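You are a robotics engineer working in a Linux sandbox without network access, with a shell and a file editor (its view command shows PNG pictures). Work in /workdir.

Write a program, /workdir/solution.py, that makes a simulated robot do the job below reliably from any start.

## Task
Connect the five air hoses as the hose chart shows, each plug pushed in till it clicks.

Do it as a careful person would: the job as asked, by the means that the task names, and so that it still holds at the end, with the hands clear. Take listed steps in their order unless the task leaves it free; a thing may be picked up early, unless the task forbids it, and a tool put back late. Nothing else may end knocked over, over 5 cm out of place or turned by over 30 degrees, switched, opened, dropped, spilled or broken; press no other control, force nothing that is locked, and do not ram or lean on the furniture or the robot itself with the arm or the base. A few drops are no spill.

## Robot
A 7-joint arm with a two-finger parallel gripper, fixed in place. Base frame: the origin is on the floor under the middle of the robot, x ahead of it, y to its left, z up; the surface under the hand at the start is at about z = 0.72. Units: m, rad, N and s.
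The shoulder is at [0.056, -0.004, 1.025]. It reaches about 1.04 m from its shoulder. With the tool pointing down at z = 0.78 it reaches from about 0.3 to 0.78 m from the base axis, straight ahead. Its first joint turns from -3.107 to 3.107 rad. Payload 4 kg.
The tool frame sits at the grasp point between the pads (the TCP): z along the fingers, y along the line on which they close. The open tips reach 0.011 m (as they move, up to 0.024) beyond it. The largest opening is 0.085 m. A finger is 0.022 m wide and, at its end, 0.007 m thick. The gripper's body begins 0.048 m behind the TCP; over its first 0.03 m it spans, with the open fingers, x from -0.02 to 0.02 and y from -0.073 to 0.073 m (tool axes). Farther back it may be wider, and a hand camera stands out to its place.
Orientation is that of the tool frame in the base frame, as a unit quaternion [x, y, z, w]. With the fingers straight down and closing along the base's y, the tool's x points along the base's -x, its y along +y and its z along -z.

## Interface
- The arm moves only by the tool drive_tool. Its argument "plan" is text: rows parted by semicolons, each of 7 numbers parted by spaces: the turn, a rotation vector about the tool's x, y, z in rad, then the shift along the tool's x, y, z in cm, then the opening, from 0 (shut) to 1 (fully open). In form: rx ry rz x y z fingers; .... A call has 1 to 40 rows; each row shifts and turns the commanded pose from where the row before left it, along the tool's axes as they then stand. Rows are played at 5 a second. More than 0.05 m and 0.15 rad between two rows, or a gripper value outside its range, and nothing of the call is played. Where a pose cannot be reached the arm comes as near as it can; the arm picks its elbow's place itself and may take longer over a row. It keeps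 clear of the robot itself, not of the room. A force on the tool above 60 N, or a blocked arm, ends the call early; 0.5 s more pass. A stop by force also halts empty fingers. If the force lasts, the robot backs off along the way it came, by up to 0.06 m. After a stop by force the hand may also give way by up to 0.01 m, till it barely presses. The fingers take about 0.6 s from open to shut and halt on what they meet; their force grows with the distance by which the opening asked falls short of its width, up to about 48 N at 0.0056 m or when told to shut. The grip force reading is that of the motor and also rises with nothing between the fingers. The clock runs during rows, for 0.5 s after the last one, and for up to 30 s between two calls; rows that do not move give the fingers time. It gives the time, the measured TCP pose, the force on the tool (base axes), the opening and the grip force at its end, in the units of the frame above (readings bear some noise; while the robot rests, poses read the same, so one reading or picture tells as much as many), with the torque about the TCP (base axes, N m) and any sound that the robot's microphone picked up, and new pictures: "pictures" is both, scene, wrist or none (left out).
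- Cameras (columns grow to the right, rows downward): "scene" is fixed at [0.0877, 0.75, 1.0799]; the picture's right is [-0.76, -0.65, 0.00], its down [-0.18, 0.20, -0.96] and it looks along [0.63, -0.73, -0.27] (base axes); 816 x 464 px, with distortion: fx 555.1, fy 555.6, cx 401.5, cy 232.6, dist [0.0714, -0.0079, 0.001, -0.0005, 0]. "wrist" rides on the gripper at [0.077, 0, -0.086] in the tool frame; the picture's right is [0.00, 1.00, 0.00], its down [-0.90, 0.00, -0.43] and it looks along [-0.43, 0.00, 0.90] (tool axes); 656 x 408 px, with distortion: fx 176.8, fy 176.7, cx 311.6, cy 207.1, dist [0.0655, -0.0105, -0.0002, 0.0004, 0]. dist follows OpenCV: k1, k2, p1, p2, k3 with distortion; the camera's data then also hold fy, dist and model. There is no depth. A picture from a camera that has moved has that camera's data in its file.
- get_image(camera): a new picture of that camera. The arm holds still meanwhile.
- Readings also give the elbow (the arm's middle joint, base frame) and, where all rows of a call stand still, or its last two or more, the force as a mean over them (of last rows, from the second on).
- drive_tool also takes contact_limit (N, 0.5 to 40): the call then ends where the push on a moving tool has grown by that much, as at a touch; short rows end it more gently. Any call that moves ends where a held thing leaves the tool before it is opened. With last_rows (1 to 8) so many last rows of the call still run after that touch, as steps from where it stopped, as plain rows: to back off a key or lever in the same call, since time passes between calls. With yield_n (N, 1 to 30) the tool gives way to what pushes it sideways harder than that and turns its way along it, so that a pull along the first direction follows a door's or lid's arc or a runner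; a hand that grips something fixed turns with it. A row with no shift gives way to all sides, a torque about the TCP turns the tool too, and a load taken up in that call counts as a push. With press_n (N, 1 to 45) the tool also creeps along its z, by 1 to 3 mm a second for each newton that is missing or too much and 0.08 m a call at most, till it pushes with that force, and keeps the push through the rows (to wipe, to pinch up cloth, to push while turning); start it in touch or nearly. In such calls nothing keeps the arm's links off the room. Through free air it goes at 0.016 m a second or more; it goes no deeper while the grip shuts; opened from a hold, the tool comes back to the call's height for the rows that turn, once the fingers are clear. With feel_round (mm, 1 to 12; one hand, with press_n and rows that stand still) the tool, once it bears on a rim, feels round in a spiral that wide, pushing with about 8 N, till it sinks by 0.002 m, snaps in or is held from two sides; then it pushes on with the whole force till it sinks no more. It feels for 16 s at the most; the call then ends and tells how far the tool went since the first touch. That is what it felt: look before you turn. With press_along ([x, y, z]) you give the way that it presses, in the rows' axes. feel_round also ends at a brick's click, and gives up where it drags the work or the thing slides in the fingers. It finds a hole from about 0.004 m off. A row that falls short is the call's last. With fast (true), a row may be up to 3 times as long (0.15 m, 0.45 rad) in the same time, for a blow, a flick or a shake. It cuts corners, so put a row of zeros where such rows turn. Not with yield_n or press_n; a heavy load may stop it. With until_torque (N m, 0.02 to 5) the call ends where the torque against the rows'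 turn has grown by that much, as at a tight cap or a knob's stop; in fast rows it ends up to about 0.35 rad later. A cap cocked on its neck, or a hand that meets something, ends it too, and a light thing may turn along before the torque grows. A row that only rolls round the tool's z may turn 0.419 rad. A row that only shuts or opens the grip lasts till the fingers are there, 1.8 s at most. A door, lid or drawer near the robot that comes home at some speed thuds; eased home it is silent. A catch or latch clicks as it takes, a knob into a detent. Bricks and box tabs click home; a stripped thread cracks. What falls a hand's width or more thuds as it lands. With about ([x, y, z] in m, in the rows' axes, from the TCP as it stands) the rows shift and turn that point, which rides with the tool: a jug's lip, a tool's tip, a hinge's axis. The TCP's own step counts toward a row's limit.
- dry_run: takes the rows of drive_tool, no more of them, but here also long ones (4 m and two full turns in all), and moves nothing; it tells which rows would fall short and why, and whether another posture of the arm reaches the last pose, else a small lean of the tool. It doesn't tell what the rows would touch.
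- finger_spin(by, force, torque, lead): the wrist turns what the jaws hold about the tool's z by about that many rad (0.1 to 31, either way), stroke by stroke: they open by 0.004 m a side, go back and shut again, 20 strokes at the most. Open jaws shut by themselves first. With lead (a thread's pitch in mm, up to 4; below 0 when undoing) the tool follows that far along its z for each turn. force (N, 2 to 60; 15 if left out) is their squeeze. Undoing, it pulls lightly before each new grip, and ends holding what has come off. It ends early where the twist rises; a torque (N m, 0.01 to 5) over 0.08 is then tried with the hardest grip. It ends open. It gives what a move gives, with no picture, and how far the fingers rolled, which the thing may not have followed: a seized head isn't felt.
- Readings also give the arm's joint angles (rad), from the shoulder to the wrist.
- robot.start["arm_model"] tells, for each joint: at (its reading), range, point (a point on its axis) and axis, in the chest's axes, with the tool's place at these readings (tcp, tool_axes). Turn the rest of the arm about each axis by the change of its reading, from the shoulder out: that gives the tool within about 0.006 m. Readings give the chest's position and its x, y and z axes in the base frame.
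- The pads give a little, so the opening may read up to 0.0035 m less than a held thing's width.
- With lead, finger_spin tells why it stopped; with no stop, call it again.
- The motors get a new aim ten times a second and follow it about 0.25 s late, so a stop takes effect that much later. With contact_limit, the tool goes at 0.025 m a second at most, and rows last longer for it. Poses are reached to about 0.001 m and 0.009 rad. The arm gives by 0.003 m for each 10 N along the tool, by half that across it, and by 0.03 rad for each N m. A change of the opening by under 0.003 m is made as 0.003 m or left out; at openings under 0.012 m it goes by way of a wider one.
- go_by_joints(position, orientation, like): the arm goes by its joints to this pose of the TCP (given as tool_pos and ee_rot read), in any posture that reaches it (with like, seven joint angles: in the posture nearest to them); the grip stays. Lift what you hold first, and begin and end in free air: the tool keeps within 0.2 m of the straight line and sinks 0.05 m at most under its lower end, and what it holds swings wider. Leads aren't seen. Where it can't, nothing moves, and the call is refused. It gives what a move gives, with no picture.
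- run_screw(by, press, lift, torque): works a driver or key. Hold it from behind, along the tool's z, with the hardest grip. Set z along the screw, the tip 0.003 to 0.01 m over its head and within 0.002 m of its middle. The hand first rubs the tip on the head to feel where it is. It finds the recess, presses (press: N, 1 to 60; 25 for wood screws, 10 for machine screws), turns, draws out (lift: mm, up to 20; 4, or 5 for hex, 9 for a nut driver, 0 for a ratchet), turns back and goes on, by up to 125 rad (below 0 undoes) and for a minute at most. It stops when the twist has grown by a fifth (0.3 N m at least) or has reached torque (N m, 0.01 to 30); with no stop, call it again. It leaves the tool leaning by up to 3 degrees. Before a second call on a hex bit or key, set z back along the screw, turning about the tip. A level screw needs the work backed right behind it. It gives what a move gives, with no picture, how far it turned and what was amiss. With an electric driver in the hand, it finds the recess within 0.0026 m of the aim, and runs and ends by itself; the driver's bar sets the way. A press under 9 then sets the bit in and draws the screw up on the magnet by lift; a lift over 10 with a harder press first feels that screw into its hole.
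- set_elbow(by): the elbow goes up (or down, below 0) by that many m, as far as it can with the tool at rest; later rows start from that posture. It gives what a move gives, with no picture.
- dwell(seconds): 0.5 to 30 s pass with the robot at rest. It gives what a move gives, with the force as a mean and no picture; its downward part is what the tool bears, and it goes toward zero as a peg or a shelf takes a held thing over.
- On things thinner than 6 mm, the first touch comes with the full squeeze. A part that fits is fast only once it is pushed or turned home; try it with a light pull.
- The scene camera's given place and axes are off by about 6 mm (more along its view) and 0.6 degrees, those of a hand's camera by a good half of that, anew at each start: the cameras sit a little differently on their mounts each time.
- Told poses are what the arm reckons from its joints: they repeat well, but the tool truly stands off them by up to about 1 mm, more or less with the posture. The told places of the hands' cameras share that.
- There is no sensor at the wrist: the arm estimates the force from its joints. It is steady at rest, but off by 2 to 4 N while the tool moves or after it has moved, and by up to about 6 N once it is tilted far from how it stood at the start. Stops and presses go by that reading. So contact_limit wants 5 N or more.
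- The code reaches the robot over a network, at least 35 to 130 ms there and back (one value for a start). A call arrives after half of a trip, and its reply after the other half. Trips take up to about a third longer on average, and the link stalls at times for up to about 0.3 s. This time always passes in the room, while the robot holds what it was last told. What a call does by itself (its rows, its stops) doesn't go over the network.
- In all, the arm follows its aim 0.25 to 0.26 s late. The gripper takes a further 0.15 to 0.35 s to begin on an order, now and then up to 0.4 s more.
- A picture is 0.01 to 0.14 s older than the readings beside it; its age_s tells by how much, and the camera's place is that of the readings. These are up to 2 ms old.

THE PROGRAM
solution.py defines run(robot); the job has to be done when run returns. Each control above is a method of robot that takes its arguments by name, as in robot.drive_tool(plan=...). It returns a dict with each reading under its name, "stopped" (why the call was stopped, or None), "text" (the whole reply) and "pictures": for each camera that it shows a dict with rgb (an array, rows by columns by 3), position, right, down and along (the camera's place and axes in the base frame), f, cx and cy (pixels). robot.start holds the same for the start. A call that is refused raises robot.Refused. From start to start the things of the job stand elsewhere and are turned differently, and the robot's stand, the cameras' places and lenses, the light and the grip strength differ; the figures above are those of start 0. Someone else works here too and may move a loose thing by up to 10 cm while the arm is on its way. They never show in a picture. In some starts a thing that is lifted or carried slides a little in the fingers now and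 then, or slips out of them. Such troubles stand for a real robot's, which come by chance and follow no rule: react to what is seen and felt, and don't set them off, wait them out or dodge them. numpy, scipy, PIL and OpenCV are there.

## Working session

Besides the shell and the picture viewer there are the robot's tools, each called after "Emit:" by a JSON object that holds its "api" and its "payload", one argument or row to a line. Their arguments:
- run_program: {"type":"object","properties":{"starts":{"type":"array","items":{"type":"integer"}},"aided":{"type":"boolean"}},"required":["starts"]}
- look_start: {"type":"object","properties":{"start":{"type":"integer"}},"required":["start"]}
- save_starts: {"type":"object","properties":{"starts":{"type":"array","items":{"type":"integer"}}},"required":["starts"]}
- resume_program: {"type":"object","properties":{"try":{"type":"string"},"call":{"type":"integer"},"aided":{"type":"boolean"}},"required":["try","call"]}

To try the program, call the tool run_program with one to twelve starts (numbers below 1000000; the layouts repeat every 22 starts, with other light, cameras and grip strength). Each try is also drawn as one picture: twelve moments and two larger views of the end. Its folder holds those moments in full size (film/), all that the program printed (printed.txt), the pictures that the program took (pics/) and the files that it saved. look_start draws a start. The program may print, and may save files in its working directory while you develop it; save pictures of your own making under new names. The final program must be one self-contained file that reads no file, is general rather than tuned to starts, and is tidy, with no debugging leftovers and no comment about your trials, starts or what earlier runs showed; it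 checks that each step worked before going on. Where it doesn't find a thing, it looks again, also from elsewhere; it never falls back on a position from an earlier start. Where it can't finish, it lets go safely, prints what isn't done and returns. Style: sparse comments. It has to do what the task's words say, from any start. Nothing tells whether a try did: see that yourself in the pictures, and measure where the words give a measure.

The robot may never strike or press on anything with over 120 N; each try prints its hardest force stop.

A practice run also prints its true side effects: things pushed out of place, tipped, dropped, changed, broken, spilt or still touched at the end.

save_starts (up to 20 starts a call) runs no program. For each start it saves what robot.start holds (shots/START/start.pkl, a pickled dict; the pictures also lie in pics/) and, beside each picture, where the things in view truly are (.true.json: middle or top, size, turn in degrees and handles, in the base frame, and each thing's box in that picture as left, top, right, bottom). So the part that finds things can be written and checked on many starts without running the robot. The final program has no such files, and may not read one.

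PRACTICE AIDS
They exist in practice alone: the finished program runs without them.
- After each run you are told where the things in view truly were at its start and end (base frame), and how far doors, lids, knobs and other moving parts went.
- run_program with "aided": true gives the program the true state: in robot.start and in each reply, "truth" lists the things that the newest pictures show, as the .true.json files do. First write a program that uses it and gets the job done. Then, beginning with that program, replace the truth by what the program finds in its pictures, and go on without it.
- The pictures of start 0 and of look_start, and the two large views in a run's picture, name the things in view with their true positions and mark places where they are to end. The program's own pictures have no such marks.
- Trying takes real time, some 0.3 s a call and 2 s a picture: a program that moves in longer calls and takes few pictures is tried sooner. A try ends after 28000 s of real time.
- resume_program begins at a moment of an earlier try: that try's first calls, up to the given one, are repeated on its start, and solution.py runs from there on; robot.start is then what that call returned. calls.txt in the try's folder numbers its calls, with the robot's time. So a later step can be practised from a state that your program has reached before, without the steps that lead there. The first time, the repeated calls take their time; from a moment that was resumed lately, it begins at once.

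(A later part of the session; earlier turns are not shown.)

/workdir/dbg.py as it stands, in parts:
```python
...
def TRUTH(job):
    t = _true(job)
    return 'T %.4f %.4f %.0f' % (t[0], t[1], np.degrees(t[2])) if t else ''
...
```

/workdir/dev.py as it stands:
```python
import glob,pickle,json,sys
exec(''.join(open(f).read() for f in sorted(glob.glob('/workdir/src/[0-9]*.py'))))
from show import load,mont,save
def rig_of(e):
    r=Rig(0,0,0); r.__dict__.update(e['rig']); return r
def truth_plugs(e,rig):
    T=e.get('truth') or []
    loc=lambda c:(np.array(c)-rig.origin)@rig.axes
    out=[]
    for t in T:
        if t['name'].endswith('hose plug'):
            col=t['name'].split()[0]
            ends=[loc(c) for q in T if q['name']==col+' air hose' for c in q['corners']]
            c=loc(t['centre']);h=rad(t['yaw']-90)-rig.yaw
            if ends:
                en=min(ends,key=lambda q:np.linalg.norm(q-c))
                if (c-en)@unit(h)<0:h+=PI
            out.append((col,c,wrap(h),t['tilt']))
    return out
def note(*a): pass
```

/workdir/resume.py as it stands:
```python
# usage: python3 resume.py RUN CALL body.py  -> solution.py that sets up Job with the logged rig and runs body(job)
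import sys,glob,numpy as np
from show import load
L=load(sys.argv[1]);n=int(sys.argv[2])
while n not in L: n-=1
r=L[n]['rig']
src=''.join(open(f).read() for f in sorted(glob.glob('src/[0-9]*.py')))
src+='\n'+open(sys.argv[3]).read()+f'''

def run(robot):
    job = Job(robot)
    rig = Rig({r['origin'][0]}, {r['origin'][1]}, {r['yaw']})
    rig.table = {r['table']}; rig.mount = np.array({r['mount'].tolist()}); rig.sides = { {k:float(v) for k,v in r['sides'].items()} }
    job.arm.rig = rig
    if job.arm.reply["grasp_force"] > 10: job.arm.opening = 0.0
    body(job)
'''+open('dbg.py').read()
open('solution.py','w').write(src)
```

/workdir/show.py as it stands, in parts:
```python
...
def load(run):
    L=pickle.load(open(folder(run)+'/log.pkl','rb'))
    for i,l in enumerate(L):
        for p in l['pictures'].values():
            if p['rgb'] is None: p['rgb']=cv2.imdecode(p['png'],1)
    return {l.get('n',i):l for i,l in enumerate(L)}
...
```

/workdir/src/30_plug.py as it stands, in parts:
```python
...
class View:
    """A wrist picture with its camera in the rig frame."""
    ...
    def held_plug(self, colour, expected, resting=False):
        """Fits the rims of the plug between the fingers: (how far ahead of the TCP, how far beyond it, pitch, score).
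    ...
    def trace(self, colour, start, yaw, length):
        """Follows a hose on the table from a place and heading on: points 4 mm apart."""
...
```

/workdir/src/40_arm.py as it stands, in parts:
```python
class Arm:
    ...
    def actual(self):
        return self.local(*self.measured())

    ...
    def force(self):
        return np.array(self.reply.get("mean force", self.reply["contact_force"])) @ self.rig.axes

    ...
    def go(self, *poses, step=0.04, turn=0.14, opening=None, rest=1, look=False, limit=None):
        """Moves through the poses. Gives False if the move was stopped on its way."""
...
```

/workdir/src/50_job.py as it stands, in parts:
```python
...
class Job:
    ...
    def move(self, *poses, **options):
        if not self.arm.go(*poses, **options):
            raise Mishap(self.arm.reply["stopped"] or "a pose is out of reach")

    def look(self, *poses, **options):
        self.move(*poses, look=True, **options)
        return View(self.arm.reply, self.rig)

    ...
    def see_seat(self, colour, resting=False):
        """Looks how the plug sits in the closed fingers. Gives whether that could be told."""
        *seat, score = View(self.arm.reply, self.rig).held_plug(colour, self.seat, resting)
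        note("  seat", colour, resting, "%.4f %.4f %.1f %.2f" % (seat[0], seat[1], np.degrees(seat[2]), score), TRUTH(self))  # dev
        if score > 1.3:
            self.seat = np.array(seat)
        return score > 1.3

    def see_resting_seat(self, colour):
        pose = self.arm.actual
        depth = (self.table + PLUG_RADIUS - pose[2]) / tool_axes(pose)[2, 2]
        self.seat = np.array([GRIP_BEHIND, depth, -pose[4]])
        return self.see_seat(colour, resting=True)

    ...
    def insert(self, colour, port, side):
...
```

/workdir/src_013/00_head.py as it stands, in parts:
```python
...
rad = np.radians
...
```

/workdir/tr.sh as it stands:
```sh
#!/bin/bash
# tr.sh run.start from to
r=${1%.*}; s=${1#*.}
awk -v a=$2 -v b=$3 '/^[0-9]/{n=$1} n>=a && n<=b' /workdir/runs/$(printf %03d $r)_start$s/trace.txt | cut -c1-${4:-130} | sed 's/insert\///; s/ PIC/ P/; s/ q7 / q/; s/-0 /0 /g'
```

View /workdir/v/a.png

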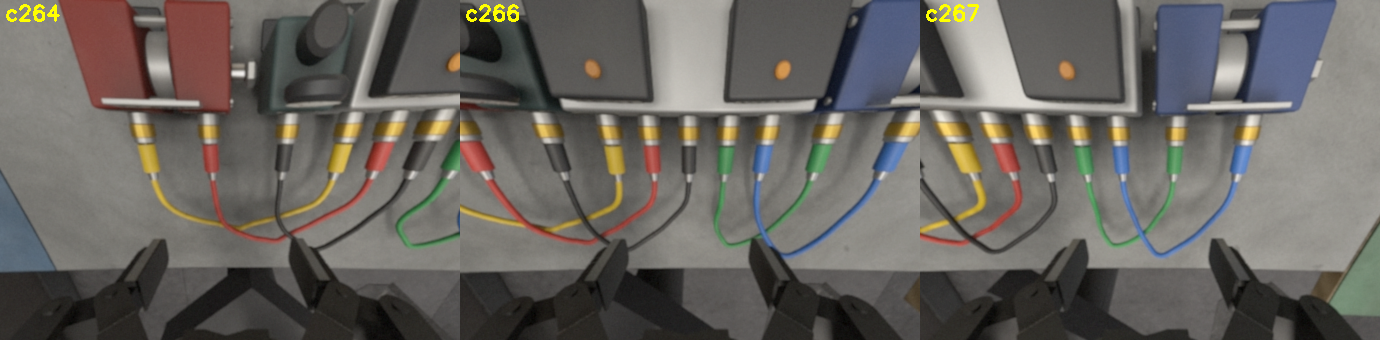

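```bash
cd /workdir; python3 - <<'EOF'
import pickle,glob,numpy as np
for i in sorted(int(f.split('/')[1]) for f in glob.glob('shots/*/start.pkl')):
    d=pickle.load(open(f'shots/{i}/start.pkl','rb'));print(i,np.round(d['joint angles'],1).tolist(),np.round(d['tool_pos'],2).tolist(),np.round(d['elbow'],2).tolist())
from show import load
for s in (127,122,115,131,113,121): print(s,s%22,np.round(load(f'16.{s}')[1]['joint angles'],1).tolist())
EOF
```

```text
0 [-0.7, 0.7, -1.6, 1.5, 0.7, 1.7, 2.3] [0.46, 0.04, 1.08] [0.24, -0.18, 1.36]
1 [1.4, 0.3, -0.0, 1.5, 0.0, 1.3, 1.7] [0.13, 0.43, 1.04] [0.09, 0.13, 1.42]
2 [-0.2, 0.5, -0.9, 1.5, 0.4, 1.4, 2.4] [0.47, 0.17, 1.03] [0.25, -0.05, 1.4]
3 [1.2, 0.3, -0.0, 1.6, 0.0, 1.2, 1.9] [0.22, 0.4, 1.01] [0.12, 0.12, 1.42]
4 [1.4, 0.3, 0.0, 1.4, -0.0, 1.4, 1.8] [0.16, 0.43, 1.07] [0.09, 0.13, 1.42]
5 [1.2, 0.3, -0.0, 1.5, 0.0, 1.4, 1.9] [0.21, 0.4, 1.06] [0.11, 0.11, 1.43]
6 [-0.8, 0.7, -1.7, 1.5, 0.7, 1.7, 2.3] [0.46, 0.03, 1.06] [0.25, -0.2, 1.34]
7 [1.6, 0.3, -0.2, 1.4, 0.1, 1.4, 1.3] [-0.03, 0.43, 1.08] [0.06, 0.13, 1.43]
8 [-0.5, 0.4, -1.2, 1.4, 0.4, 1.6, 2.5] [0.45, 0.11, 1.11] [0.2, -0.08, 1.41]
9 [-0.0, 0.3, -0.6, 1.7, 0.2, 1.2, 2.5] [0.42, 0.18, 1.0] [0.19, -0.01, 1.42]
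10 [0.0, 0.5, 0.7, 1.4, -0.3, 1.4, -2.5] [0.51, -0.19, 1.01] [0.27, -0.0, 1.39]
11 [0.5, 0.2, -0.1, 1.4, 0.0, 1.5, 2.5] [0.39, 0.24, 1.11] [0.15, 0.05, 1.43]
12 [1.1, 0.3, -0.0, 1.5, 0.0, 1.3, 2.1] [0.26, 0.38, 1.04] [0.13, 0.11, 1.43]
13 [1.2, 0.3, -0.0, 1.5, 0.0, 1.4, 1.9] [0.22, 0.41, 1.05] [0.11, 0.12, 1.43]
14 [1.2, 0.4, 0.0, 1.4, -0.0, 1.4, 2.0] [0.23, 0.43, 1.06] [0.12, 0.14, 1.42]
15 [1.1, 0.3, -0.0, 1.6, 0.0, 1.3, 2.0] [0.25, 0.37, 1.03] [0.12, 0.1, 1.43]
16 [1.2, 0.4, -0.0, 1.5, 0.0, 1.3, 1.9] [0.21, 0.43, 1.02] [0.12, 0.14, 1.42]
17 [0.3, 0.3, -0.4, 1.6, 0.1, 1.2, 2.4] [0.39, 0.24, 1.01] [0.18, 0.03, 1.43]
18 [0.5, 0.2, -0.2, 1.5, 0.1, 1.4, 2.4] [0.36, 0.25, 1.08] [0.14, 0.04, 1.44]
19 [-0.6, 0.4, -1.1, 1.6, 0.4, 1.4, 2.5] [0.45, 0.08, 1.05] [0.2, -0.1, 1.41]
20 [0.0, 0.3, -0.5, 1.5, 0.1, 1.5, 2.6] [0.43, 0.17, 1.09] [0.17, -0.0, 1.43]
21 [0.8, 0.6, 1.6, 1.6, -0.6, 1.6, -2.4] [0.46, -0.05, 1.06] [0.23, 0.17, 1.37]
22 [-0.8, 0.8, -1.7, 1.5, 0.8, 1.7, 2.3] [0.46, 0.01, 1.05] [0.25, -0.22, 1.33]
23 [-0.2, 0.3, -0.8, 1.7, 0.3, 1.2, 2.5] [0.42, 0.16, 1.0] [0.2, -0.03, 1.42]
44 [-0.4, 0.5, -0.9, 1.5, 0.4, 1.3, 2.6] [0.49, 0.07, 1.02] [0.23, -0.08, 1.4]
45 [1.6, 0.4, -0.0, 1.4, 0.0, 1.3, 1.5] [0.03, 0.46, 1.03] [0.06, 0.16, 1.42]
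127 17 [0.8, 0.3, -0.1, 1.9, 0.0, 0.9, 2.6]
122 12 [0.1, 0.4, -0.7, 1.9, 0.3, 1.0, 2.5]
115 5 [-0.2, 0.6, -1.1, 1.9, 0.6, 1.1, 2.3]
131 21 [-0.3, 0.6, -0.7, 1.6, 0.4, 1.1, 2.2]
113 3 [0.9, 0.5, -0.0, 1.6, 0.0, 1.1, 2.6]
121 11 [3.0, -0.9, 1.7, 1.8, 0.9, 1.3, 2.0]
```

```bash
cd /workdir; ./tr.sh 16.127 168 190 120; echo ...; ./tr.sh 16.127 244 266 120
```

```text
168 416s push [-0.0204 0.1255 0.7778] 0 0 0 w14.9 F[-16 -3 2] q1.8 
169 419s push [-0.0178 0.1257 0.7779] 0 0 0 w14.9 F[-17 -1 -0] q1.8 
170 422s push [-0.0156 0.1258 0.7780] 0 0 0 w14.9 F[-19 -1 2] q1.9  heard: snap
  push True F 17 depth 0.0121 stalls 0
171 423s push [-0.0158 0.1257 0.7778] 0 0 0 w14.9 F[0 0 -1] q1.8 
  INSERT black AIR True
172 425s let_go [-0.0158 0.1257 0.7778] 0 0 0 w21.9 F[0 0 -1] q1.8 
173 427s let_go [-0.0306 0.1257 0.8625] 0 0 0 w21.9 F[-1 0 -2] q1.9 
174 434s fetch/pinch_hose/look_down [-0.1597 0.1256 0.8697] -180 0 0 w85.3 F[0 -1 1] q-0.9 P
  hose [-0.173  0.123  0.724] 166 1.0 0.139
175 435s fetch/pinch_hose [-0.1730 0.1229 0.7764] 166 0 0 w33.5 F[-1 -1 1] q-1.4 
176 437s fetch/pinch_hose [-0.1731 0.1228 0.7463] 166 0 0 w33.5 F[1 -1 1] q-1.5 
177 440s fetch/pinch_hose [-0.1729 0.1228 0.7465] 166 0 0 w4.3 F[2 0 1] q-1.5 
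178 444s fetch [-0.1340 0.0706 0.8192] -80 0 0 w4.3 F[0 1 -0] q0.5 
179 446s fetch [-0.1350 0.0552 0.7580] -80 0 0 w4.3 F[-1 0 1] q0.4 
180 448s fetch [-0.1356 0.0551 0.7459] -85 0 0 w4.3 F[-1 -1 0] q0.2 P
181 450s fetch [-0.1351 0.0552 0.7450] -85 0 0 w15.7 F[0 -1 0] q0.2 
182 451s fetch [-0.1347 0.0302 0.7454] -100 0 0 w15.7 F[0 0 -0] q0.0 
183 454s fetch [-0.1292 -0.0236 0.7434] -125 0 0 w46.4 F[0 1 -1] q-0.1 P
184 456s fetch [-0.1348 -0.0234 0.7452] -83 0 0 w30.5 F[0 -1 -0] q0.5 
185 458s fetch [-0.1348 -0.0234 0.7452] -83 0 0 w9.7 F[0 0 -0] q0.5 P
186 461s fetch [-0.1293 -0.0417 0.7439] -125 0 0 w45.6 F[-1 0 2] q-0.1 P
187 463s fetch [-0.1351 -0.0423 0.7451] -83 0 0 w29.7 F[-1 0 0] q0.6 
188 465s fetch [-0.1351 -0.0423 0.7451] -83 0 0 w14.9 F[0 0 0] q0.6 P
  seat black True -0.0040 0.0168 -5.9 2.72 
  MISHAP black the plug got away
189 468s let_go_safely [-0.1351 -0.0420 0.7452] -83 0 0 w21.9 F[-1 -1 0] q0.6 
190 470s let_go_safely [-0.1358 -0.0418 0.8502] -83 0 0 w21.9 F[0 1 -0] q0.9 
...
244 602s push [-0.0217 -0.1255 0.7786] 0 -1 0 w14.9 F[-11 0 2] q-2.6 
245 604s push [-0.0216 -0.1255 0.7787] 0 -2 0 w14.9 F[-14 0 2] q-2.6 
246 606s push [-0.0203 -0.1253 0.7789] 0 -2 0 w14.9 F[-18 0 4] q-2.6 
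247 609s push [-0.0196 -0.1253 0.7788] 0 -2 0 w14.9 F[-21 -2 5] q-2.6 
248 611s push [-0.0179 -0.1250 0.7789] 0 -2 0 w14.9 F[-22 1 5] q-2.6 
249 614s push [-0.0152 -0.1251 0.7786] 0 -2 0 w14.9 F[-23 1 2] q-2.6  heard: snap
  push True F 21 depth 0.0133 stalls 0
250 616s push [-0.0154 -0.1251 0.7784] 0 -1 0 w14.9 F[0 -2 -2] q-2.6 
  INSERT green PUSH True
251 618s let_go [-0.0164 -0.1242 0.7784] 0 -1 0 w21.9 F[0 0 0] q-2.6 
252 620s let_go [-0.0309 -0.1245 0.8637] 0 0 0 w21.9 F[0 -1 0] q-2.6 
253 626s fetch/pinch_hose/look_down [-0.1601 -0.1248 0.8701] -180 0 0 w85.3 F[0 0 1] q0.2 P
  hose [-0.173 -0.13   0.724] 176 1.0 0.138
254 628s fetch/pinch_hose [-0.1736 -0.1301 0.7767] 176 0 0 w34.0 F[-1 0 -0] q-0.1 
255 630s fetch/pinch_hose [-0.1727 -0.1307 0.7469] 176 0 0 w34.0 F[-2 1 1] q-0.1 
256 632s fetch/pinch_hose [-0.1727 -0.1309 0.7466] 176 0 0 w4.9 F[0 -1 0] q-0.1 
257 636s fetch [-0.1479 -0.1005 0.8202] 80 0 0 w4.9 F[5 0 -3] q-1.3 
258 638s fetch [-0.1509 -0.0849 0.7582] 80 0 0 w4.9 F[-1 -1 1] q-1.4 
259 640s fetch [-0.1510 -0.0858 0.7460] 85 0 0 w4.9 F[-1 0 2] q-1.3 P
260 642s fetch [-0.1509 -0.0857 0.7461] 85 0 0 w15.7 F[-1 0 2] q-1.3 
261 643s fetch [-0.1506 -0.0604 0.7458] 100 0 0 w15.7 F[0 0 1] q-1.2 
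262 647s fetch [-0.1448 0.0243 0.7443] 125 0 0 w45.6 F[0 -4 -0] q-1.2 P
263 649s fetch [-0.1511 0.0246 0.7457] 89 0 0 w30.5 F[0 1 -1] q-1.5 
264 651s fetch [-0.1510 0.0245 0.7458] 89 0 0 w14.3 F[-1 1 0] q-1.5 P
  seat green True -0.0056 0.0175 -4.5 2.33 
  MISHAP green the plug got away
265 653s let_go_safely [-0.1510 0.0245 0.7458] 89 0 0 w21.9 F[-1 1 0] q-1.5 
266 655s let_go_safely [-0.1503 0.0247 0.8504] 89 0 0 w21.9 F[0 0 -1] q-1.6 
```

```bash
cd /workdir; python3 show.py 16.127 4 z183 z185 z186 z188 z262 z264 z282 z284; python3 - <<'EOF'
import glob,re
for f in sorted(glob.glob('runs/01[346]*/trace.txt')):
    L=open(f).read().split('\n');out=[];cur=None
    for i,l in enumerate(L):
        if l.startswith('  hose'):
            v0=None
            for k in range(i-1,i-6,-1):
                if 'pinch_hose' in L[k]: v0=float(L[k].split('[')[1].split()[1]);break
            cur=[];out.append(cur)
        m=re.match(r'\d+ \d+s (body/)?fetch \[(\S+) (\S+) \S+\] (\S+) \S+ \S+ w(\S+) .*PIC',l)
        if m and cur is not None and float(m[5])<17 and abs(abs(float(m[3])-v0))>0.11:
            s=''
            if L[i+1].startswith('  seat'): s='%s:%.0f'%(L[i+1].split()[1][:3],1000*float(L[i+1].split()[3]))
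            cur.append('%s(%.0f,%.0f)'%(s or 'w'+m[5],-1000*float(m[2]),1000*abs(float(m[3])-v0)))
    print(f.split('/')[1],' | '.join(' '.join(c) for c in out))
EOF
```

```text
013_start1 w4.3(135,150) red:16(135,172) red:10(135,179) | w4.3(144,150) yel:16(144,172) yel:8(144,179) | w4.3(135,150) bla:-0(135,171) | w4.3(135,150) blu:1(136,172) | gre:4(151,151)
013_start10 w9.1(134,151) red:13(135,169) | bla:9(143,151) | w9.9(149,150) yel:11(149,168) | w9.9(135,150) blu:6(136,168) | gre:4(150,149)
013_start13 w4.4(135,151) red:17(135,173) red:12(135,181) | bla:5(144,150) | yel:21(150,150) yel:9(151,162) | blu:23(136,150) blu:9(136,164) | gre:1(152,150)
013_start17 w3.6(135,150) red:23(135,173) red:7(135,187) | w3.6(145,150) yel:15(144,172) yel:9(144,178) | w4.1(135,150) bla:1(135,172) | blu:23(136,150) blu:11(136,164)
013_start20 w3.6(134,149) yel:23(135,171) yel:6(134,186) | w3.6(134,150) red:21(134,172) red:5(134,184) | w3.6(134,150) bla:5(135,172)
013_start6 w4.8(134,150) yel:18(135,172) yel:12(135,181) | w4.8(139,151) red:16(139,173) red:10(139,180) | bla:3(142,150) | w9.5(136,150) blu:2(135,168) | gre:0(151,151)
014_start20 blu:24(135,149) blu:10(134,164) | gre:3(150,150)
016_start113 w4.4(135,150) yel:22(135,171) yel:11(135,184) | bla:18(135,150) bla:6(136,159) | w10.0(151,151) red:10(151,169) | blu:22(136,150) blu:7(136,163) | gre:4(151,150)
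016_start115 w4.4(135,150) red:18(135,173) red:10(136,181) | bla:15(144,150) bla:8(144,156) | w9.6(151,151) yel:11(151,169) | w9.6(136,150) blu:5(135,167) | gre:5(152,150)
016_start121 
016_start122 w4.7(135,150) yel:21(135,171) yel:10(135,184) | w4.3(135,149) red:10(135,172) | bla:10(144,150) | gre:-1(151,150) | blu:3(152,151)
016_start127 w4.3(136,151) red:22(135,173) red:8(135,186) | w4.3(145,150) yel:16(144,172) yel:10(145,178) | w9.7(135,149) bla:-4(135,168) | bla:4(135,150) | gre:-6(151,149) | gre:-13(151,150) | gre:-16(151,150) | w8.1(151,150) w0.0(151,168) | w8.1(151,150) w0.0(151,168) | gre:2(151,148) | blu:5(152,150)
016_start131 w4.8(135,150) red:19(135,173) red:7(136,183) | w4.4(144,150) yel:16(144,172) yel:8(144,179) | w9.5(135,150) bla:0(135,167) | w9.9(135,150) blu:6(136,168) | gre:2(151,150)
```

View /workdir/v/a.png

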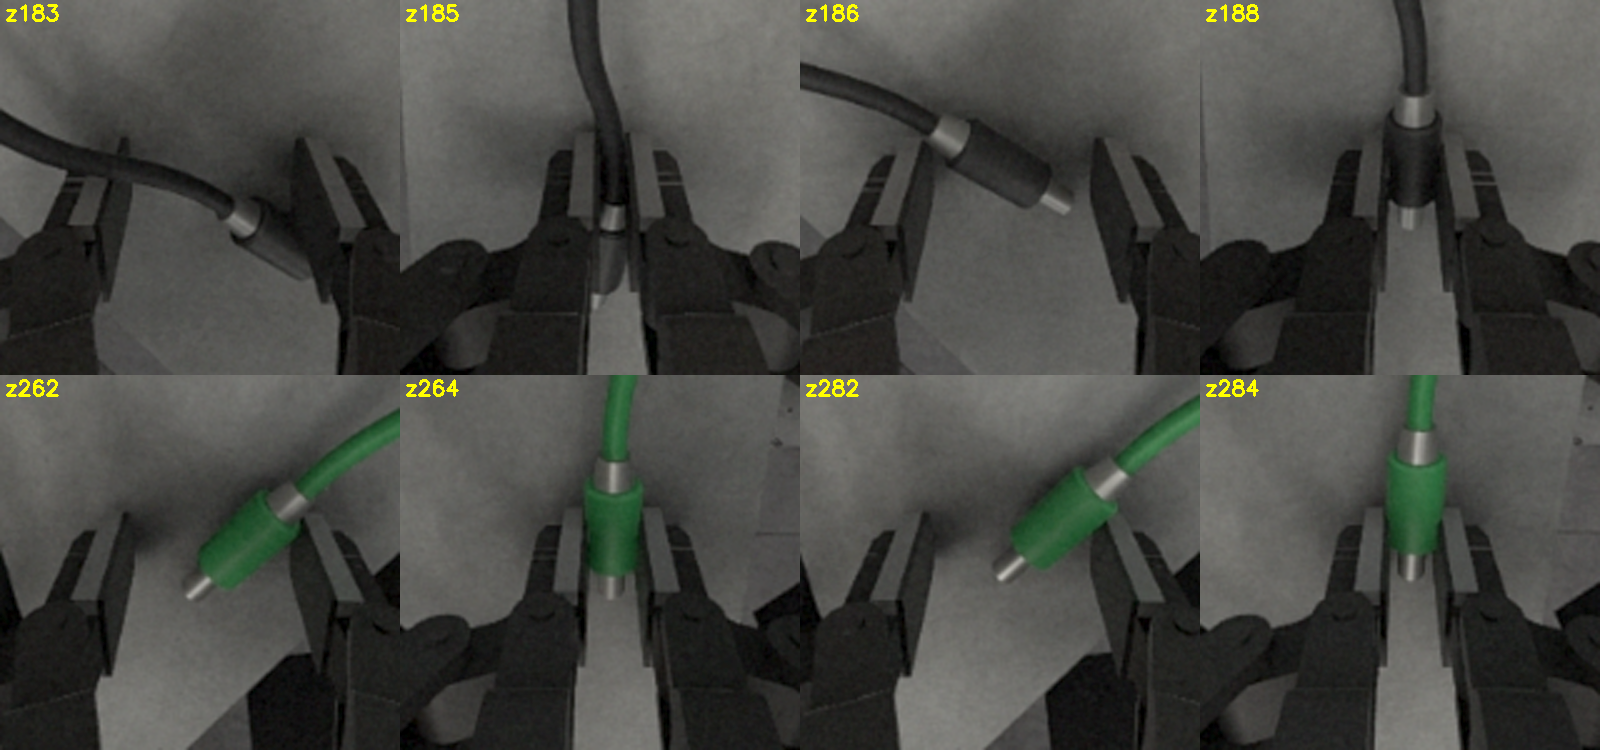

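```bash
cd /workdir; ./tr.sh 16.115 70 100 150 | grep -v survey; echo ...; ./tr.sh 16.115 152 170 110; echo ...; ./tr.sh 16.127 20 58 110
```

```text
70 177s next_hose/look_down [-0.0904 0.3603 0.8715] 180 0 0 w85.2 F[1 0 -1] q-0.6 P
  plugs yellow [([-0.134, 0.322], 172, 0.95)]
  cost yellow 0.25 covered 0 grip 0.25 False
  plugs black [([-0.062, 0.411], 179, 0.71)]
  cost black 0.6 covered 0 grip 0.0 False
71 181s take [-0.1282 0.3219 0.8107] 172 0 0 w40.4 F[0 -1 0] q-0.6 P
  plugs yellow [([-0.134, 0.322], 172, 0.96)]
72 184s take [-0.1283 0.3219 0.7952] 172 0 0 w30.4 F[0 -1 2] q-0.6 
73 186s take [-0.1282 0.3215 0.7450] 172 0 0 w30.4 F[1 0 0] q-0.6 
74 188s take [-0.1280 0.3216 0.7461] 172 0 0 w14.8 F[2 0 1] q-0.6 P
  seat yellow True 0.0068 0.0187 -0.1 2.24 
75 190s lift [-0.1286 0.3306 0.7706] 172 0 0 w14.8 F[1 0 0] q-0.6 
76 191s lift [-0.1282 0.3302 0.8831] 172 0 0 w0.0 F[1 0 0] q-0.7 P stopped in row 4: the held thing left the tool; the commanded pose is now the
  MISHAP yellow stopped in row 4: the held thing left the tool; the commanded pose is now the measured one
77 193s let_go_safely [-0.1281 0.3303 0.8829] 172 0 0 w22.0 F[2 0 0] q-0.7 
78 195s let_go_safely [-0.1282 0.3302 0.9230] 172 0 0 w22.0 F[1 0 -0] q-0.7 
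85 211s next_hose/look_down [-0.0217 0.3608 0.9800] 180 0 0 w85.2 F[1 -1 -0] q-0.5 P
86 213s next_hose/look_down [-0.0906 0.3605 0.8702] 180 0 0 w85.2 F[1 -1 0] q-0.6 P
  plugs yellow [([-0.157, 0.331], 170, 0.95)]
  cost yellow 1.54 covered 0 grip 0.04 False
  plugs black [([-0.062, 0.411], 180, 0.71)]
  cost black 0.6 covered 0 grip 0.0 False
87 217s take [-0.0567 0.4118 0.8108] 180 0 0 w39.6 F[2 0 0] q-0.7 P
  plugs black [([-0.063, 0.411], -180, 0.71)]
88 219s take [-0.0562 0.4107 0.7954] -180 0 0 w29.6 F[1 0 0] q-0.6 
89 222s take [-0.0567 0.4109 0.7458] -180 0 0 w29.6 F[1 0 1] q-0.7 
90 224s take [-0.0572 0.4114 0.7456] -180 0 0 w14.8 F[1 -1 1] q-0.7 P
  seat black True 0.0052 0.0177 -0.1 2.62 
91 227s lift [-0.0404 0.4111 1.0706] -180 0 0 w14.8 F[0 0 -0] q-0.6 P
92 234s  [-0.0006 -0.0000 1.0704] 0 0 0 w15.2 F[0 0 0] q-2.6 
93 236s  [-0.0863 0.0002 0.8400] 0 0 0 w15.2 F[1 -1 0] q-2.3 
94 238s insert [-0.0600 -0.0005 0.8080] 0 0 0 w15.2 F[1 -1 1] q-2.3 
95 239s line_up [-0.0496 -0.0001 0.7778] 0 0 0 w15.2 F[1 -1 0] q-2.3 P
  seat black False 0.0052 0.0177 -0.1 2.88 
96 241s insert [-0.0338 -0.0002 0.7778] 0 0 0 w14.8 F[0 0 1] q-2.3 
97 243s insert [-0.0257 0.0000 0.7784] 0 0 0 w14.8 F[-7 -1 4] q-2.3 
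98 245s push [-0.0248 0.0002 0.7783] 0 0 0 w14.8 F[-10 0 4] q-2.3 
99 247s push [-0.0221 0.0003 0.7783] 0 0 0 w14.8 F[-11 0 3] q-2.3 
100 248s push [-0.0220 0.0003 0.7785] 0 0 0 w14.8 F[-16 -1 5] q-2.3 
...
152 372s push [-0.0140 0.2584 0.7776] 0 -30 0 w14.8 F[-17 -1 2] q2.8 
153 375s push [-0.0126 0.2585 0.7765] 0 -31 0 w14.8 F[-18 -1 0] q2.8 
154 378s push [-0.0115 0.2582 0.7760] 0 -30 0 w14.8 F[-27 2 1] q2.8 
155 380s push [-0.0111 0.2583 0.7761] 0 -30 -1 w14.8 F[-26 -2 -5] q2.8 
  push False F 25 depth 0.0093 stalls 0
156 382s push [-0.0110 0.2581 0.7762] 0 -30 0 w14.8 F[3 1 -6] q2.8 
157 384s insert [-0.0110 0.2581 0.7761] 0 -30 0 w22.0 F[1 -1 0] q2.8 
158 386s push_from_behind [-0.0479 0.2578 0.7788] 0 0 0 w22.0 F[2 -1 0] q2.3 
159 387s push_from_behind [-0.0478 0.2577 0.7788] 0 0 0 w10.0 F[2 -1 0] q2.3 
160 389s push_from_behind [-0.0425 0.2586 0.7789] 0 0 0 w10.4 F[1 -1 0] q2.3 
161 390s push_from_behind/push [-0.0408 0.2579 0.7783] 0 0 0 w10.4 F[-2 0 1] q2.3 
162 392s push_from_behind/push [-0.0406 0.2579 0.7783] 0 -1 0 w10.4 F[-6 -1 0] q2.3 
163 394s push_from_behind/push [-0.0406 0.2581 0.7778] 0 -1 0 w10.4 F[-11 -2 1] q2.3 
164 397s push_from_behind/push [-0.0404 0.2582 0.7762] 0 0 0 w10.4 F[-15 0 -0] q2.3 
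165 399s push_from_behind/push [-0.0402 0.2584 0.7757] 0 0 -1 w10.4 F[-18 2 0] q2.3 
166 402s push_from_behind/push [-0.0388 0.2582 0.7749] 0 -1 0 w10.4 F[-21 -1 1] q2.3 
167 404s push_from_behind/push [-0.0365 0.2585 0.7756] 0 0 -1 w10.4 F[-20 -1 1] q2.3  heard: snap
  push True F 22 depth 0.0126 stalls 0
168 406s push_from_behind/push [-0.0370 0.2583 0.7783] 0 0 0 w10.4 F[1 -1 -1] q2.3 
  INSERT from behind yellow OPEN True False
  INSERT yellow OPEN True
169 408s let_go [-0.0370 0.2583 0.7783] 0 0 0 w22.4 F[2 -1 -0] q2.3 
170 410s let_go [-0.0521 0.2591 0.8639] 0 0 0 w22.4 F[1 -1 -0] q2.4 
...
20 56s take [-0.1302 0.4023 0.7459] 175 0 0 w29.7 F[-1 -1 -0] q-0.6 
21 58s take [-0.1302 0.4024 0.7461] 175 0 0 w14.9 F[-1 0 0] q-0.6 P
  seat red True 0.0048 0.0183 -0.1 2.40 
22 63s lift [-0.0399 0.4029 1.0706] 175 0 0 w14.9 F[-1 0 -1] q-0.8 P
23 69s  [-0.0010 0.1982 1.0709] 0 0 0 w14.9 F[0 0 -1] q2.5 
24 72s  [-0.0853 0.1980 0.8406] 0 0 0 w14.9 F[-1 0 -1] q2.2 
25 73s insert [-0.0600 0.1988 0.8084] 0 0 0 w14.9 F[-2 0 0] q2.2 
26 75s line_up [-0.0489 0.1980 0.7787] 0 0 0 w14.9 F[-1 0 2] q2.2 P
  seat red False 0.0044 0.0178 17.9 2.26 
27 77s line_up [-0.0428 0.1984 0.7788] 0 -18 0 w14.9 F[-1 0 -1] q2.5 P
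  seat red False 0.0048 0.0173 25.4 2.38 
28 78s line_up [-0.0411 0.1982 0.7781] 0 -25 0 w14.9 F[-1 -1 -0] q2.5 P
  seat red False 0.0048 0.0168 29.9 2.42 
29 80s insert [-0.0245 0.1983 0.7774] 0 -30 0 w14.9 F[-2 1 1] q2.6 
30 83s insert [-0.0179 0.1985 0.7779] 0 -31 0 w14.9 F[-13 -1 4] q2.6 
31 84s push [-0.0178 0.1985 0.7779] 0 -31 0 w14.9 F[-18 -1 4] q2.6 
32 87s push [-0.0179 0.1983 0.7777] 1 -31 0 w14.9 F[-21 -1 3] q2.6 
33 90s push [-0.0179 0.1983 0.7776] 1 -31 0 w14.9 F[-25 -3 5] q2.6 
  push False F 22 depth 0.0012 stalls 0
34 91s push [-0.0182 0.1982 0.7774] 0 -30 0 w14.9 F[-2 -1 2] q2.6 
35 92s line_up [-0.0402 0.1972 0.7795] 0 -30 0 w14.9 F[0 0 -1] q2.5 P
  seat red False 0.0048 0.0168 29.9 2.42 
36 94s insert [-0.0240 0.1983 0.7794] 0 -30 0 w14.9 F[-2 0 0] q2.5 
37 96s insert [-0.0157 0.1978 0.7806] 0 -30 0 w14.9 F[-8 -1 3] q2.6 
38 98s push [-0.0151 0.1978 0.7805] 0 -30 0 w14.9 F[-11 -1 3] q2.6 
39 100s push [-0.0146 0.1980 0.7802] 0 -31 0 w14.9 F[-14 -2 2] q2.6 
40 103s push [-0.0133 0.1984 0.7791] 0 -30 0 w14.9 F[-18 -1 -0] q2.6 
41 105s push [-0.0115 0.1984 0.7777] 0 -30 -1 w14.9 F[-20 1 0] q2.6 
42 108s push [-0.0102 0.1988 0.7774] 0 -30 -1 w14.9 F[-22 -2 -0] q2.6 
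  push False F 20 depth 0.0091 stalls 0
43 109s push [-0.0101 0.1987 0.7774] 0 -30 0 w14.9 F[1 0 -9] q2.6 
44 112s insert [-0.0102 0.1988 0.7773] 0 -30 0 w22.4 F[-2 -1 -0] q2.6 
45 114s push_from_behind [-0.0473 0.1979 0.7789] 0 0 0 w22.4 F[0 -1 1] q2.2 
46 116s push_from_behind [-0.0473 0.1981 0.7788] 0 0 0 w8.9 F[0 -1 0] q2.2 
47 117s push_from_behind [-0.0452 0.1984 0.7776] 0 0 0 w9.2 F[-5 0 -0] q2.2 
48 119s push_from_behind/push [-0.0430 0.1982 0.7775] 0 -1 0 w10.0 F[-7 0 -1] q2.2 
49 120s push_from_behind/push [-0.0424 0.1982 0.7766] 0 0 0 w10.0 F[-10 -1 0] q2.2 
50 122s push_from_behind/push [-0.0422 0.1982 0.7766] 0 -1 0 w10.0 F[-15 -2 2] q2.2 
51 125s push_from_behind/push [-0.0416 0.1977 0.7760] 0 0 -1 w10.0 F[-17 -2 2] q2.2 
52 128s push_from_behind/push [-0.0408 0.1975 0.7755] 0 0 0 w10.0 F[-21 -1 0] q2.2 
53 130s push_from_behind/push [-0.0402 0.1976 0.7753] 0 -1 -1 w10.0 F[-25 -1 1] q2.2 
54 133s push_from_behind/push [-0.0386 0.1979 0.7754] 0 -1 -1 w10.0 F[-26 -1 4] q2.2 
55 135s push_from_behind/push [-0.0370 0.1977 0.7752] 0 0 -1 w10.0 F[-27 0 0] q2.2  heard: snap
  push True F 27 depth 0.0121 stalls 0
56 137s push_from_behind/push [-0.0371 0.1978 0.7771] 0 0 0 w10.0 F[-1 -3 -5] q2.2 
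  INSERT from behind red SHUT True False
  INSERT red SHUT True
57 140s let_go [-0.0372 0.1979 0.7772] 0 0 0 w22.4 F[0 -1 -0] q2.2 
58 142s let_go [-0.0524 0.1978 0.8631] 0 0 0 w22.4 F[-1 -1 -1] q2.3 
```

```bash
cd /workdir; ./tr.sh 16.115 134 151 110; python3 show.py 16.127 3 c22 c26 c28 16.115 c137 c141 c143 2>&1 | tail -1; ls runs/016_start127/film | head -20
```

```text
134 329s next_hose/look_down [-0.0193 0.3607 0.9798] 180 0 0 w85.2 F[0 0 1] q-0.5 P
135 331s next_hose/look_down [-0.0899 0.3602 0.8703] -180 0 0 w85.2 F[1 0 1] q-0.5 P
  plugs yellow [([-0.157, 0.331], 170, 0.95)]
  cost yellow 1.59 covered 0 grip 0.09 False
136 334s take [-0.1509 0.3299 0.8108] 171 0 0 w40.0 F[1 0 -0] q-0.6 P
  plugs yellow [([-0.157, 0.331], 170, 0.96)]
137 337s take [-0.1511 0.3297 0.7960] 170 0 0 w30.0 F[0 -1 0] q-0.6 
138 340s take [-0.1513 0.3302 0.7449] 170 0 0 w30.0 F[1 0 -0] q-0.6 
139 342s take [-0.1512 0.3302 0.7451] 170 0 0 w14.8 F[1 0 0] q-0.6 P
  seat yellow True 0.0060 0.0177 0.1 2.28 
140 344s lift [-0.1509 0.3301 0.7705] 170 0 0 w14.8 F[1 0 -0] q-0.6 
141 347s lift [-0.0399 0.3292 1.0699] 170 0 0 w14.8 F[1 -1 -0] q-0.6 P
142 353s  [-0.0005 0.2573 1.0695] 0 0 0 w14.8 F[1 1 0] q2.7 
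143 356s  [-0.0857 0.2583 0.8400] 0 0 0 w14.8 F[0 0 -0] q2.6 
144 357s insert [-0.0611 0.2586 0.8078] 0 0 0 w14.8 F[1 0 -1] q2.6 
145 359s line_up [-0.0501 0.2582 0.7785] 0 0 0 w14.8 F[0 0 1] q2.5 P
  seat yellow False 0.0052 0.0172 18.1 2.09 
146 361s line_up [-0.0437 0.2580 0.7789] 0 -18 0 w14.8 F[1 0 0] q2.7 P
  seat yellow False 0.0056 0.0167 25.6 2.23 
147 362s line_up [-0.0416 0.2580 0.7778] 0 -26 0 w14.8 F[1 -1 0] q2.7 P
  seat yellow False 0.0060 0.0167 30.1 2.18 
148 364s insert [-0.0250 0.2584 0.7780] 0 -30 0 w14.8 F[0 -1 0] q2.8 
149 366s insert [-0.0167 0.2583 0.7791] 0 -31 0 w14.8 F[-6 -1 3] q2.8 
150 368s push [-0.0158 0.2583 0.7792] 0 -31 0 w14.8 F[-11 -2 5] q2.8 
151 370s push [-0.0154 0.2583 0.7791] 0 -31 0 w14.8 F[-14 -2 4] q2.8 
KeyError: 'wrist'
00_0s.png
01_34s.png
02_80s.png
03_119s.png
04_177s.png
05_247s.png
06_346s.png
07_474s.png
08_660s.png
09_771s.png
10_904s.png
11_1054s.png
```

```bash
cd /workdir; python3 show.py 16.127 3 c22 c26 c28 16.115 c141 c145 c147; python3 - <<'EOF'
import cv2,numpy as np
a=cv2.imread('v/a.png');b=cv2.imread('runs/016_start127/film/02_80s.png');b=cv2.resize(b,None,fx=700/b.shape[1],fy=700/b.shape[1])
c=np.zeros((a.shape[0]+b.shape[0],a.shape[1],3),np.uint8);c[:a.shape[0]]=a;c[a.shape[0]:,:700]=b;cv2.imwrite('v/a.png',c)
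EOF
```

```text
(no output)
```

View /workdir/v/a.png

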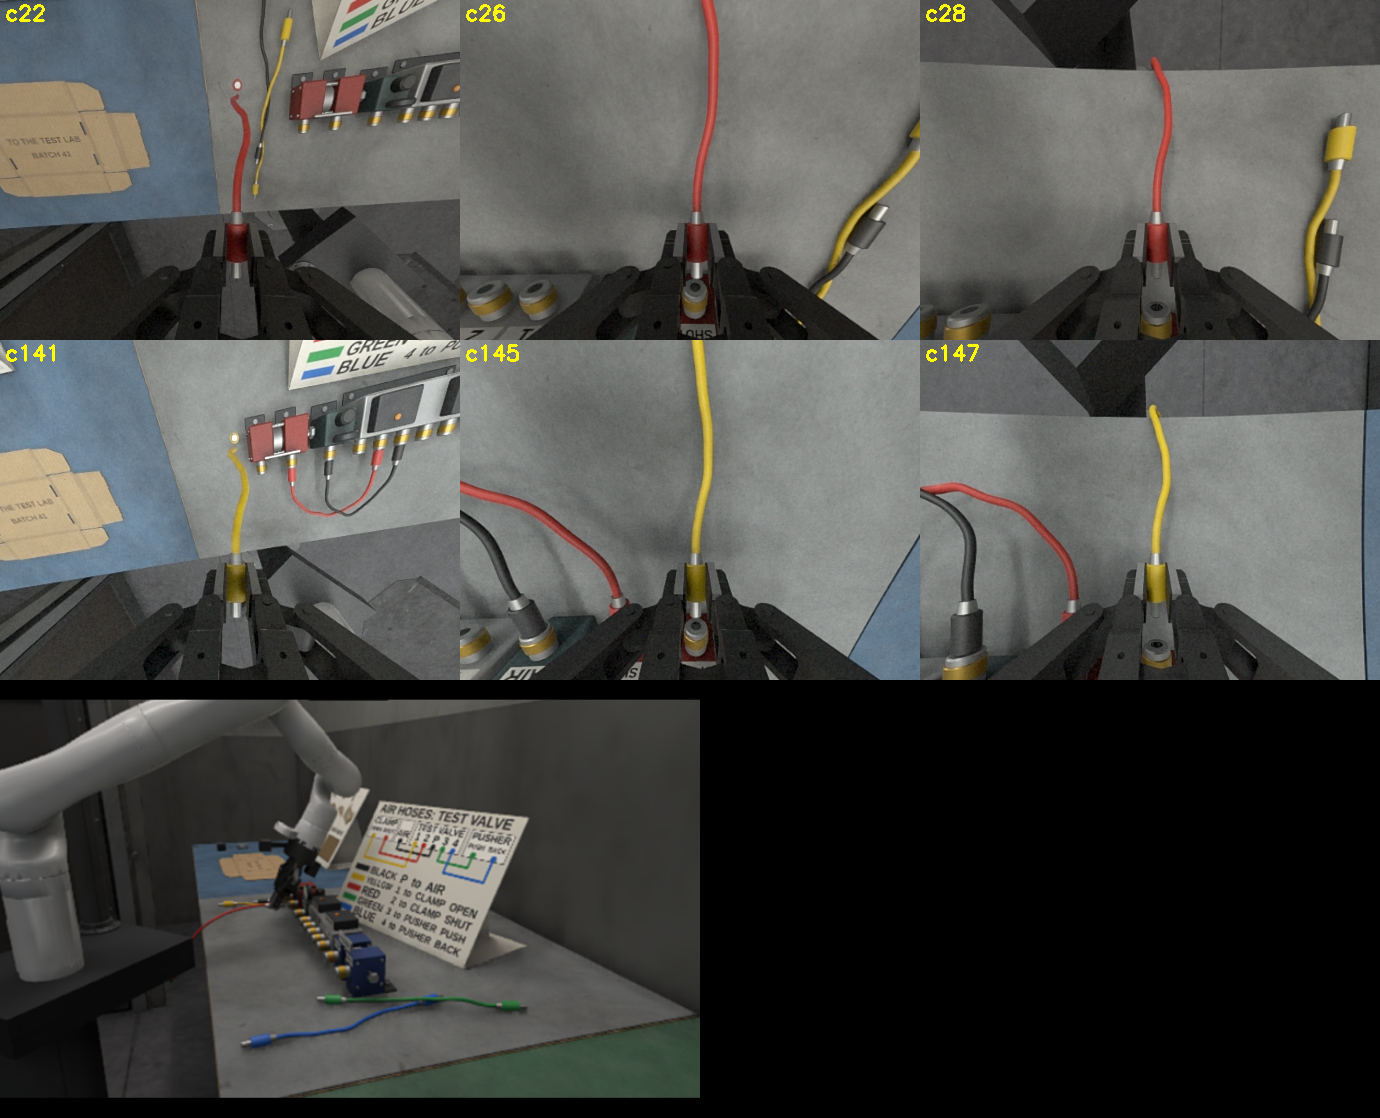

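```bash
cd /workdir; python3 - <<'EOF'
from dev import *
for run,ns in (('16.127',(21,22,26,27,28,35)),('16.115',(139,141,145,146,147,91,95))):
    L=load(run)
    for n in ns:
        V=View(L[n],rig_of(L[n]));o=''
        for p in (0,20,35,50):
            r=V.held_plug('red' if run=='16.127' else 'yellow' if n>100 else 'black',[0,0.0175,rad(p)]);o+=' | %.1f %.1f %.0f %.2f'%(r[0]*1000,r[1]*1000,np.degrees(r[2]),r[3])
        print(run,n,o)
EOF
cat > b1.py <<'EOF'
def body(job):
    job.seat = np.array([0.0048, 0.0178, 0.0])
    job.look(); job.see_seat("red"); print(job.seat, TRUTH(job))
    p = job.arm.pose
    low = job.low(np.array([-0.06, p[1]]), p[3], gap=0.0015)
    job.move(low + [0, 0, 0.03, 0, 0, 0], step=0.01)
    for h in (0.02, 0.015, 0.01, 0.005, 0.0):
        ok = job.arm.go(low + [0, 0, h, 0, 0, 0], step=0.003, look=True, rest=2)
        print(h, ok, job.arm.force.round(1), job.arm.actual[2] - low[2], TRUTH(job))
    print(job.see_resting_seat("red"), job.seat)
    job.insert("red", "SHUT", p[3])
EOF
python3 resume.py 16.127 26 b1.py
```

```text
16.127 21  | 4.0 17.5 -2 2.39 | 4.8 18.0 1 2.37 | 10.0 17.5 36 1.55 | 8.8 17.5 54 1.91
16.127 22  | 4.0 17.0 18 2.39 | 4.8 17.5 23 2.50 | 5.6 17.5 33 2.53 | 5.6 17.0 40 2.41
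16.127 26  | 4.4 17.5 20 2.37 | 4.8 17.5 24 2.49 | 5.2 17.5 30 2.52 | 5.2 17.0 36 2.45
16.127 27  | 4.0 17.0 20 2.21 | 4.8 17.0 28 2.42 | 5.2 17.0 32 2.39 | 5.6 17.0 38 2.22
16.127 28  | 4.0 17.0 20 2.14 | 4.8 17.0 28 2.40 | 5.2 17.0 32 2.37 | 5.2 17.0 35 2.29
16.127 35  | 4.0 17.0 20 2.14 | 4.8 17.0 28 2.40 | 5.2 17.0 32 2.35 | 5.2 17.0 35 2.29
16.115 139  | 5.6 17.5 -2 2.28 | 6.4 17.5 2 2.22 | 11.2 17.5 33 1.52 | 10.8 17.5 53 1.82
16.115 141  | 4.8 17.0 16 1.78 | 6.4 17.5 28 2.07 | 6.8 17.5 33 2.12 | 6.8 17.0 38 2.02
16.115 145  | 5.2 17.0 20 2.16 | 6.0 17.5 24 2.29 | 6.8 17.5 33 2.39 | 6.8 17.5 35 2.35
16.115 146  | -0.8 17.5 -9 1.60 | 6.0 17.0 28 2.24 | 6.4 17.0 32 2.27 | 6.4 16.5 36 2.22
16.115 147  | -0.4 17.5 -7 1.61 | 6.0 17.0 28 2.13 | 6.4 17.0 32 2.16 | 6.4 16.5 36 2.12
16.115 91  | 5.2 17.5 0 2.58 | 5.6 18.0 1 2.59 | 10.4 18.0 53 2.03 | 10.0 17.5 54 2.05
16.115 95  | 4.8 17.5 0 2.87 | 5.2 17.5 1 2.85 | 9.6 17.5 26 2.02 | 10.0 18.0 53 2.28
```

Emit:
{"api": "resume_program", "payload": {
  "try": "016_start127",
  "call": 26,
  "aided": true
}}

```text
start 127: the program ran to its end; ended at 149 s after 38 calls; force stops 0; side effects: none; picture: runs/017_start127/film.png
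truly, at the start (base frame, m): black air hose middle [0.218, 0.604, 0.726]; black hose plug middle [0.113, 0.516, 0.728], turned -56.0 degrees; black hose plug middle [0.31, 0.707, 0.727], turned 142.0 degrees; yellow air hose middle [0.165, 0.547, 0.726]; yellow hose plug middle [0.045, 0.46, 0.727], turned -51.0 degrees; yellow hose plug middle [0.291, 0.626, 0.728], turned 122.0 degrees; red air hose middle [0.115, 0.584, 0.724]; red hose plug middle [0.001, 0.489, 0.727], turned -50.0 degrees; red hose plug middle [0.229, 0.68, 0.727], turned 130.0 degrees; green air hose middle [0.652, 0.195, 0.732]; green hose plug middle [0.525, 0.14, 0.727], turned 110.0 degrees; green hose plug middle [0.779, 0.251, 0.727], turned -62.0 degrees; blue air hose middle [0.581, 0.101, 0.724]; blue hose plug middle [0.491, -0.004, 0.727], turned -42.0 degrees; blue hose plug middle [0.663, 0.212, 0.727], turned 144.0 degrees; hose chart middle [0.535, 0.538, 0.853], turned -27.0 degrees
truly, at the end (base frame, m): black air hose middle [0.218, 0.604, 0.726]; black hose plug middle [0.113, 0.516, 0.728], turned -56.0 degrees; yellow air hose middle [0.165, 0.547, 0.726]; yellow hose plug middle [0.045, 0.46, 0.727], turned -51.0 degrees; red air hose middle [0.132, 0.335, 0.729]; red hose plug middle [0.235, 0.433, 0.76], turned 135.0 degrees; green air hose middle [0.652, 0.195, 0.732]; green hose plug middle [0.525, 0.14, 0.727], turned 110.0 degrees; green hose plug middle [0.779, 0.251, 0.727], turned -62.0 degrees; blue air hose middle [0.581, 0.101, 0.724]; blue hose plug middle [0.491, -0.004, 0.727], turned -42.0 degrees; blue hose plug middle [0.663, 0.212, 0.727], turned 144.0 degrees; hose chart middle [0.535, 0.538, 0.853], turned -27.0 degrees
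truly, parts that move: card tray right inner wall turns from 90 (shut) to 0 (open) degrees: 0 at the start, 0 to 0 on the way, 0 at the end
[0.004      0.0173     0.31415927] T 0.0045 0.0171 22
0.02 True [-0.1 -0.3  0.3] 0.020097455315877033 T 0.0046 0.0170 22
0.015 True [-0.7  0.   0.9] 0.01499745531587704 T 0.0046 0.0169 22
0.01 True [-0.7  0.7  0.7] 0.009697455315877068 T 0.0054 0.0166 22
0.005 True [ 0.3 -0.1  1.9] 0.005597455315876965 T 0.0049 0.0165 22
0.0 True [ 0.8 -1.5  9.6] 0.003697455315877063 T 0.0049 0.0166 22
True [0.0052     0.01778026 0.4712389 ]
36   INSERT from behind red SHUT True False
```

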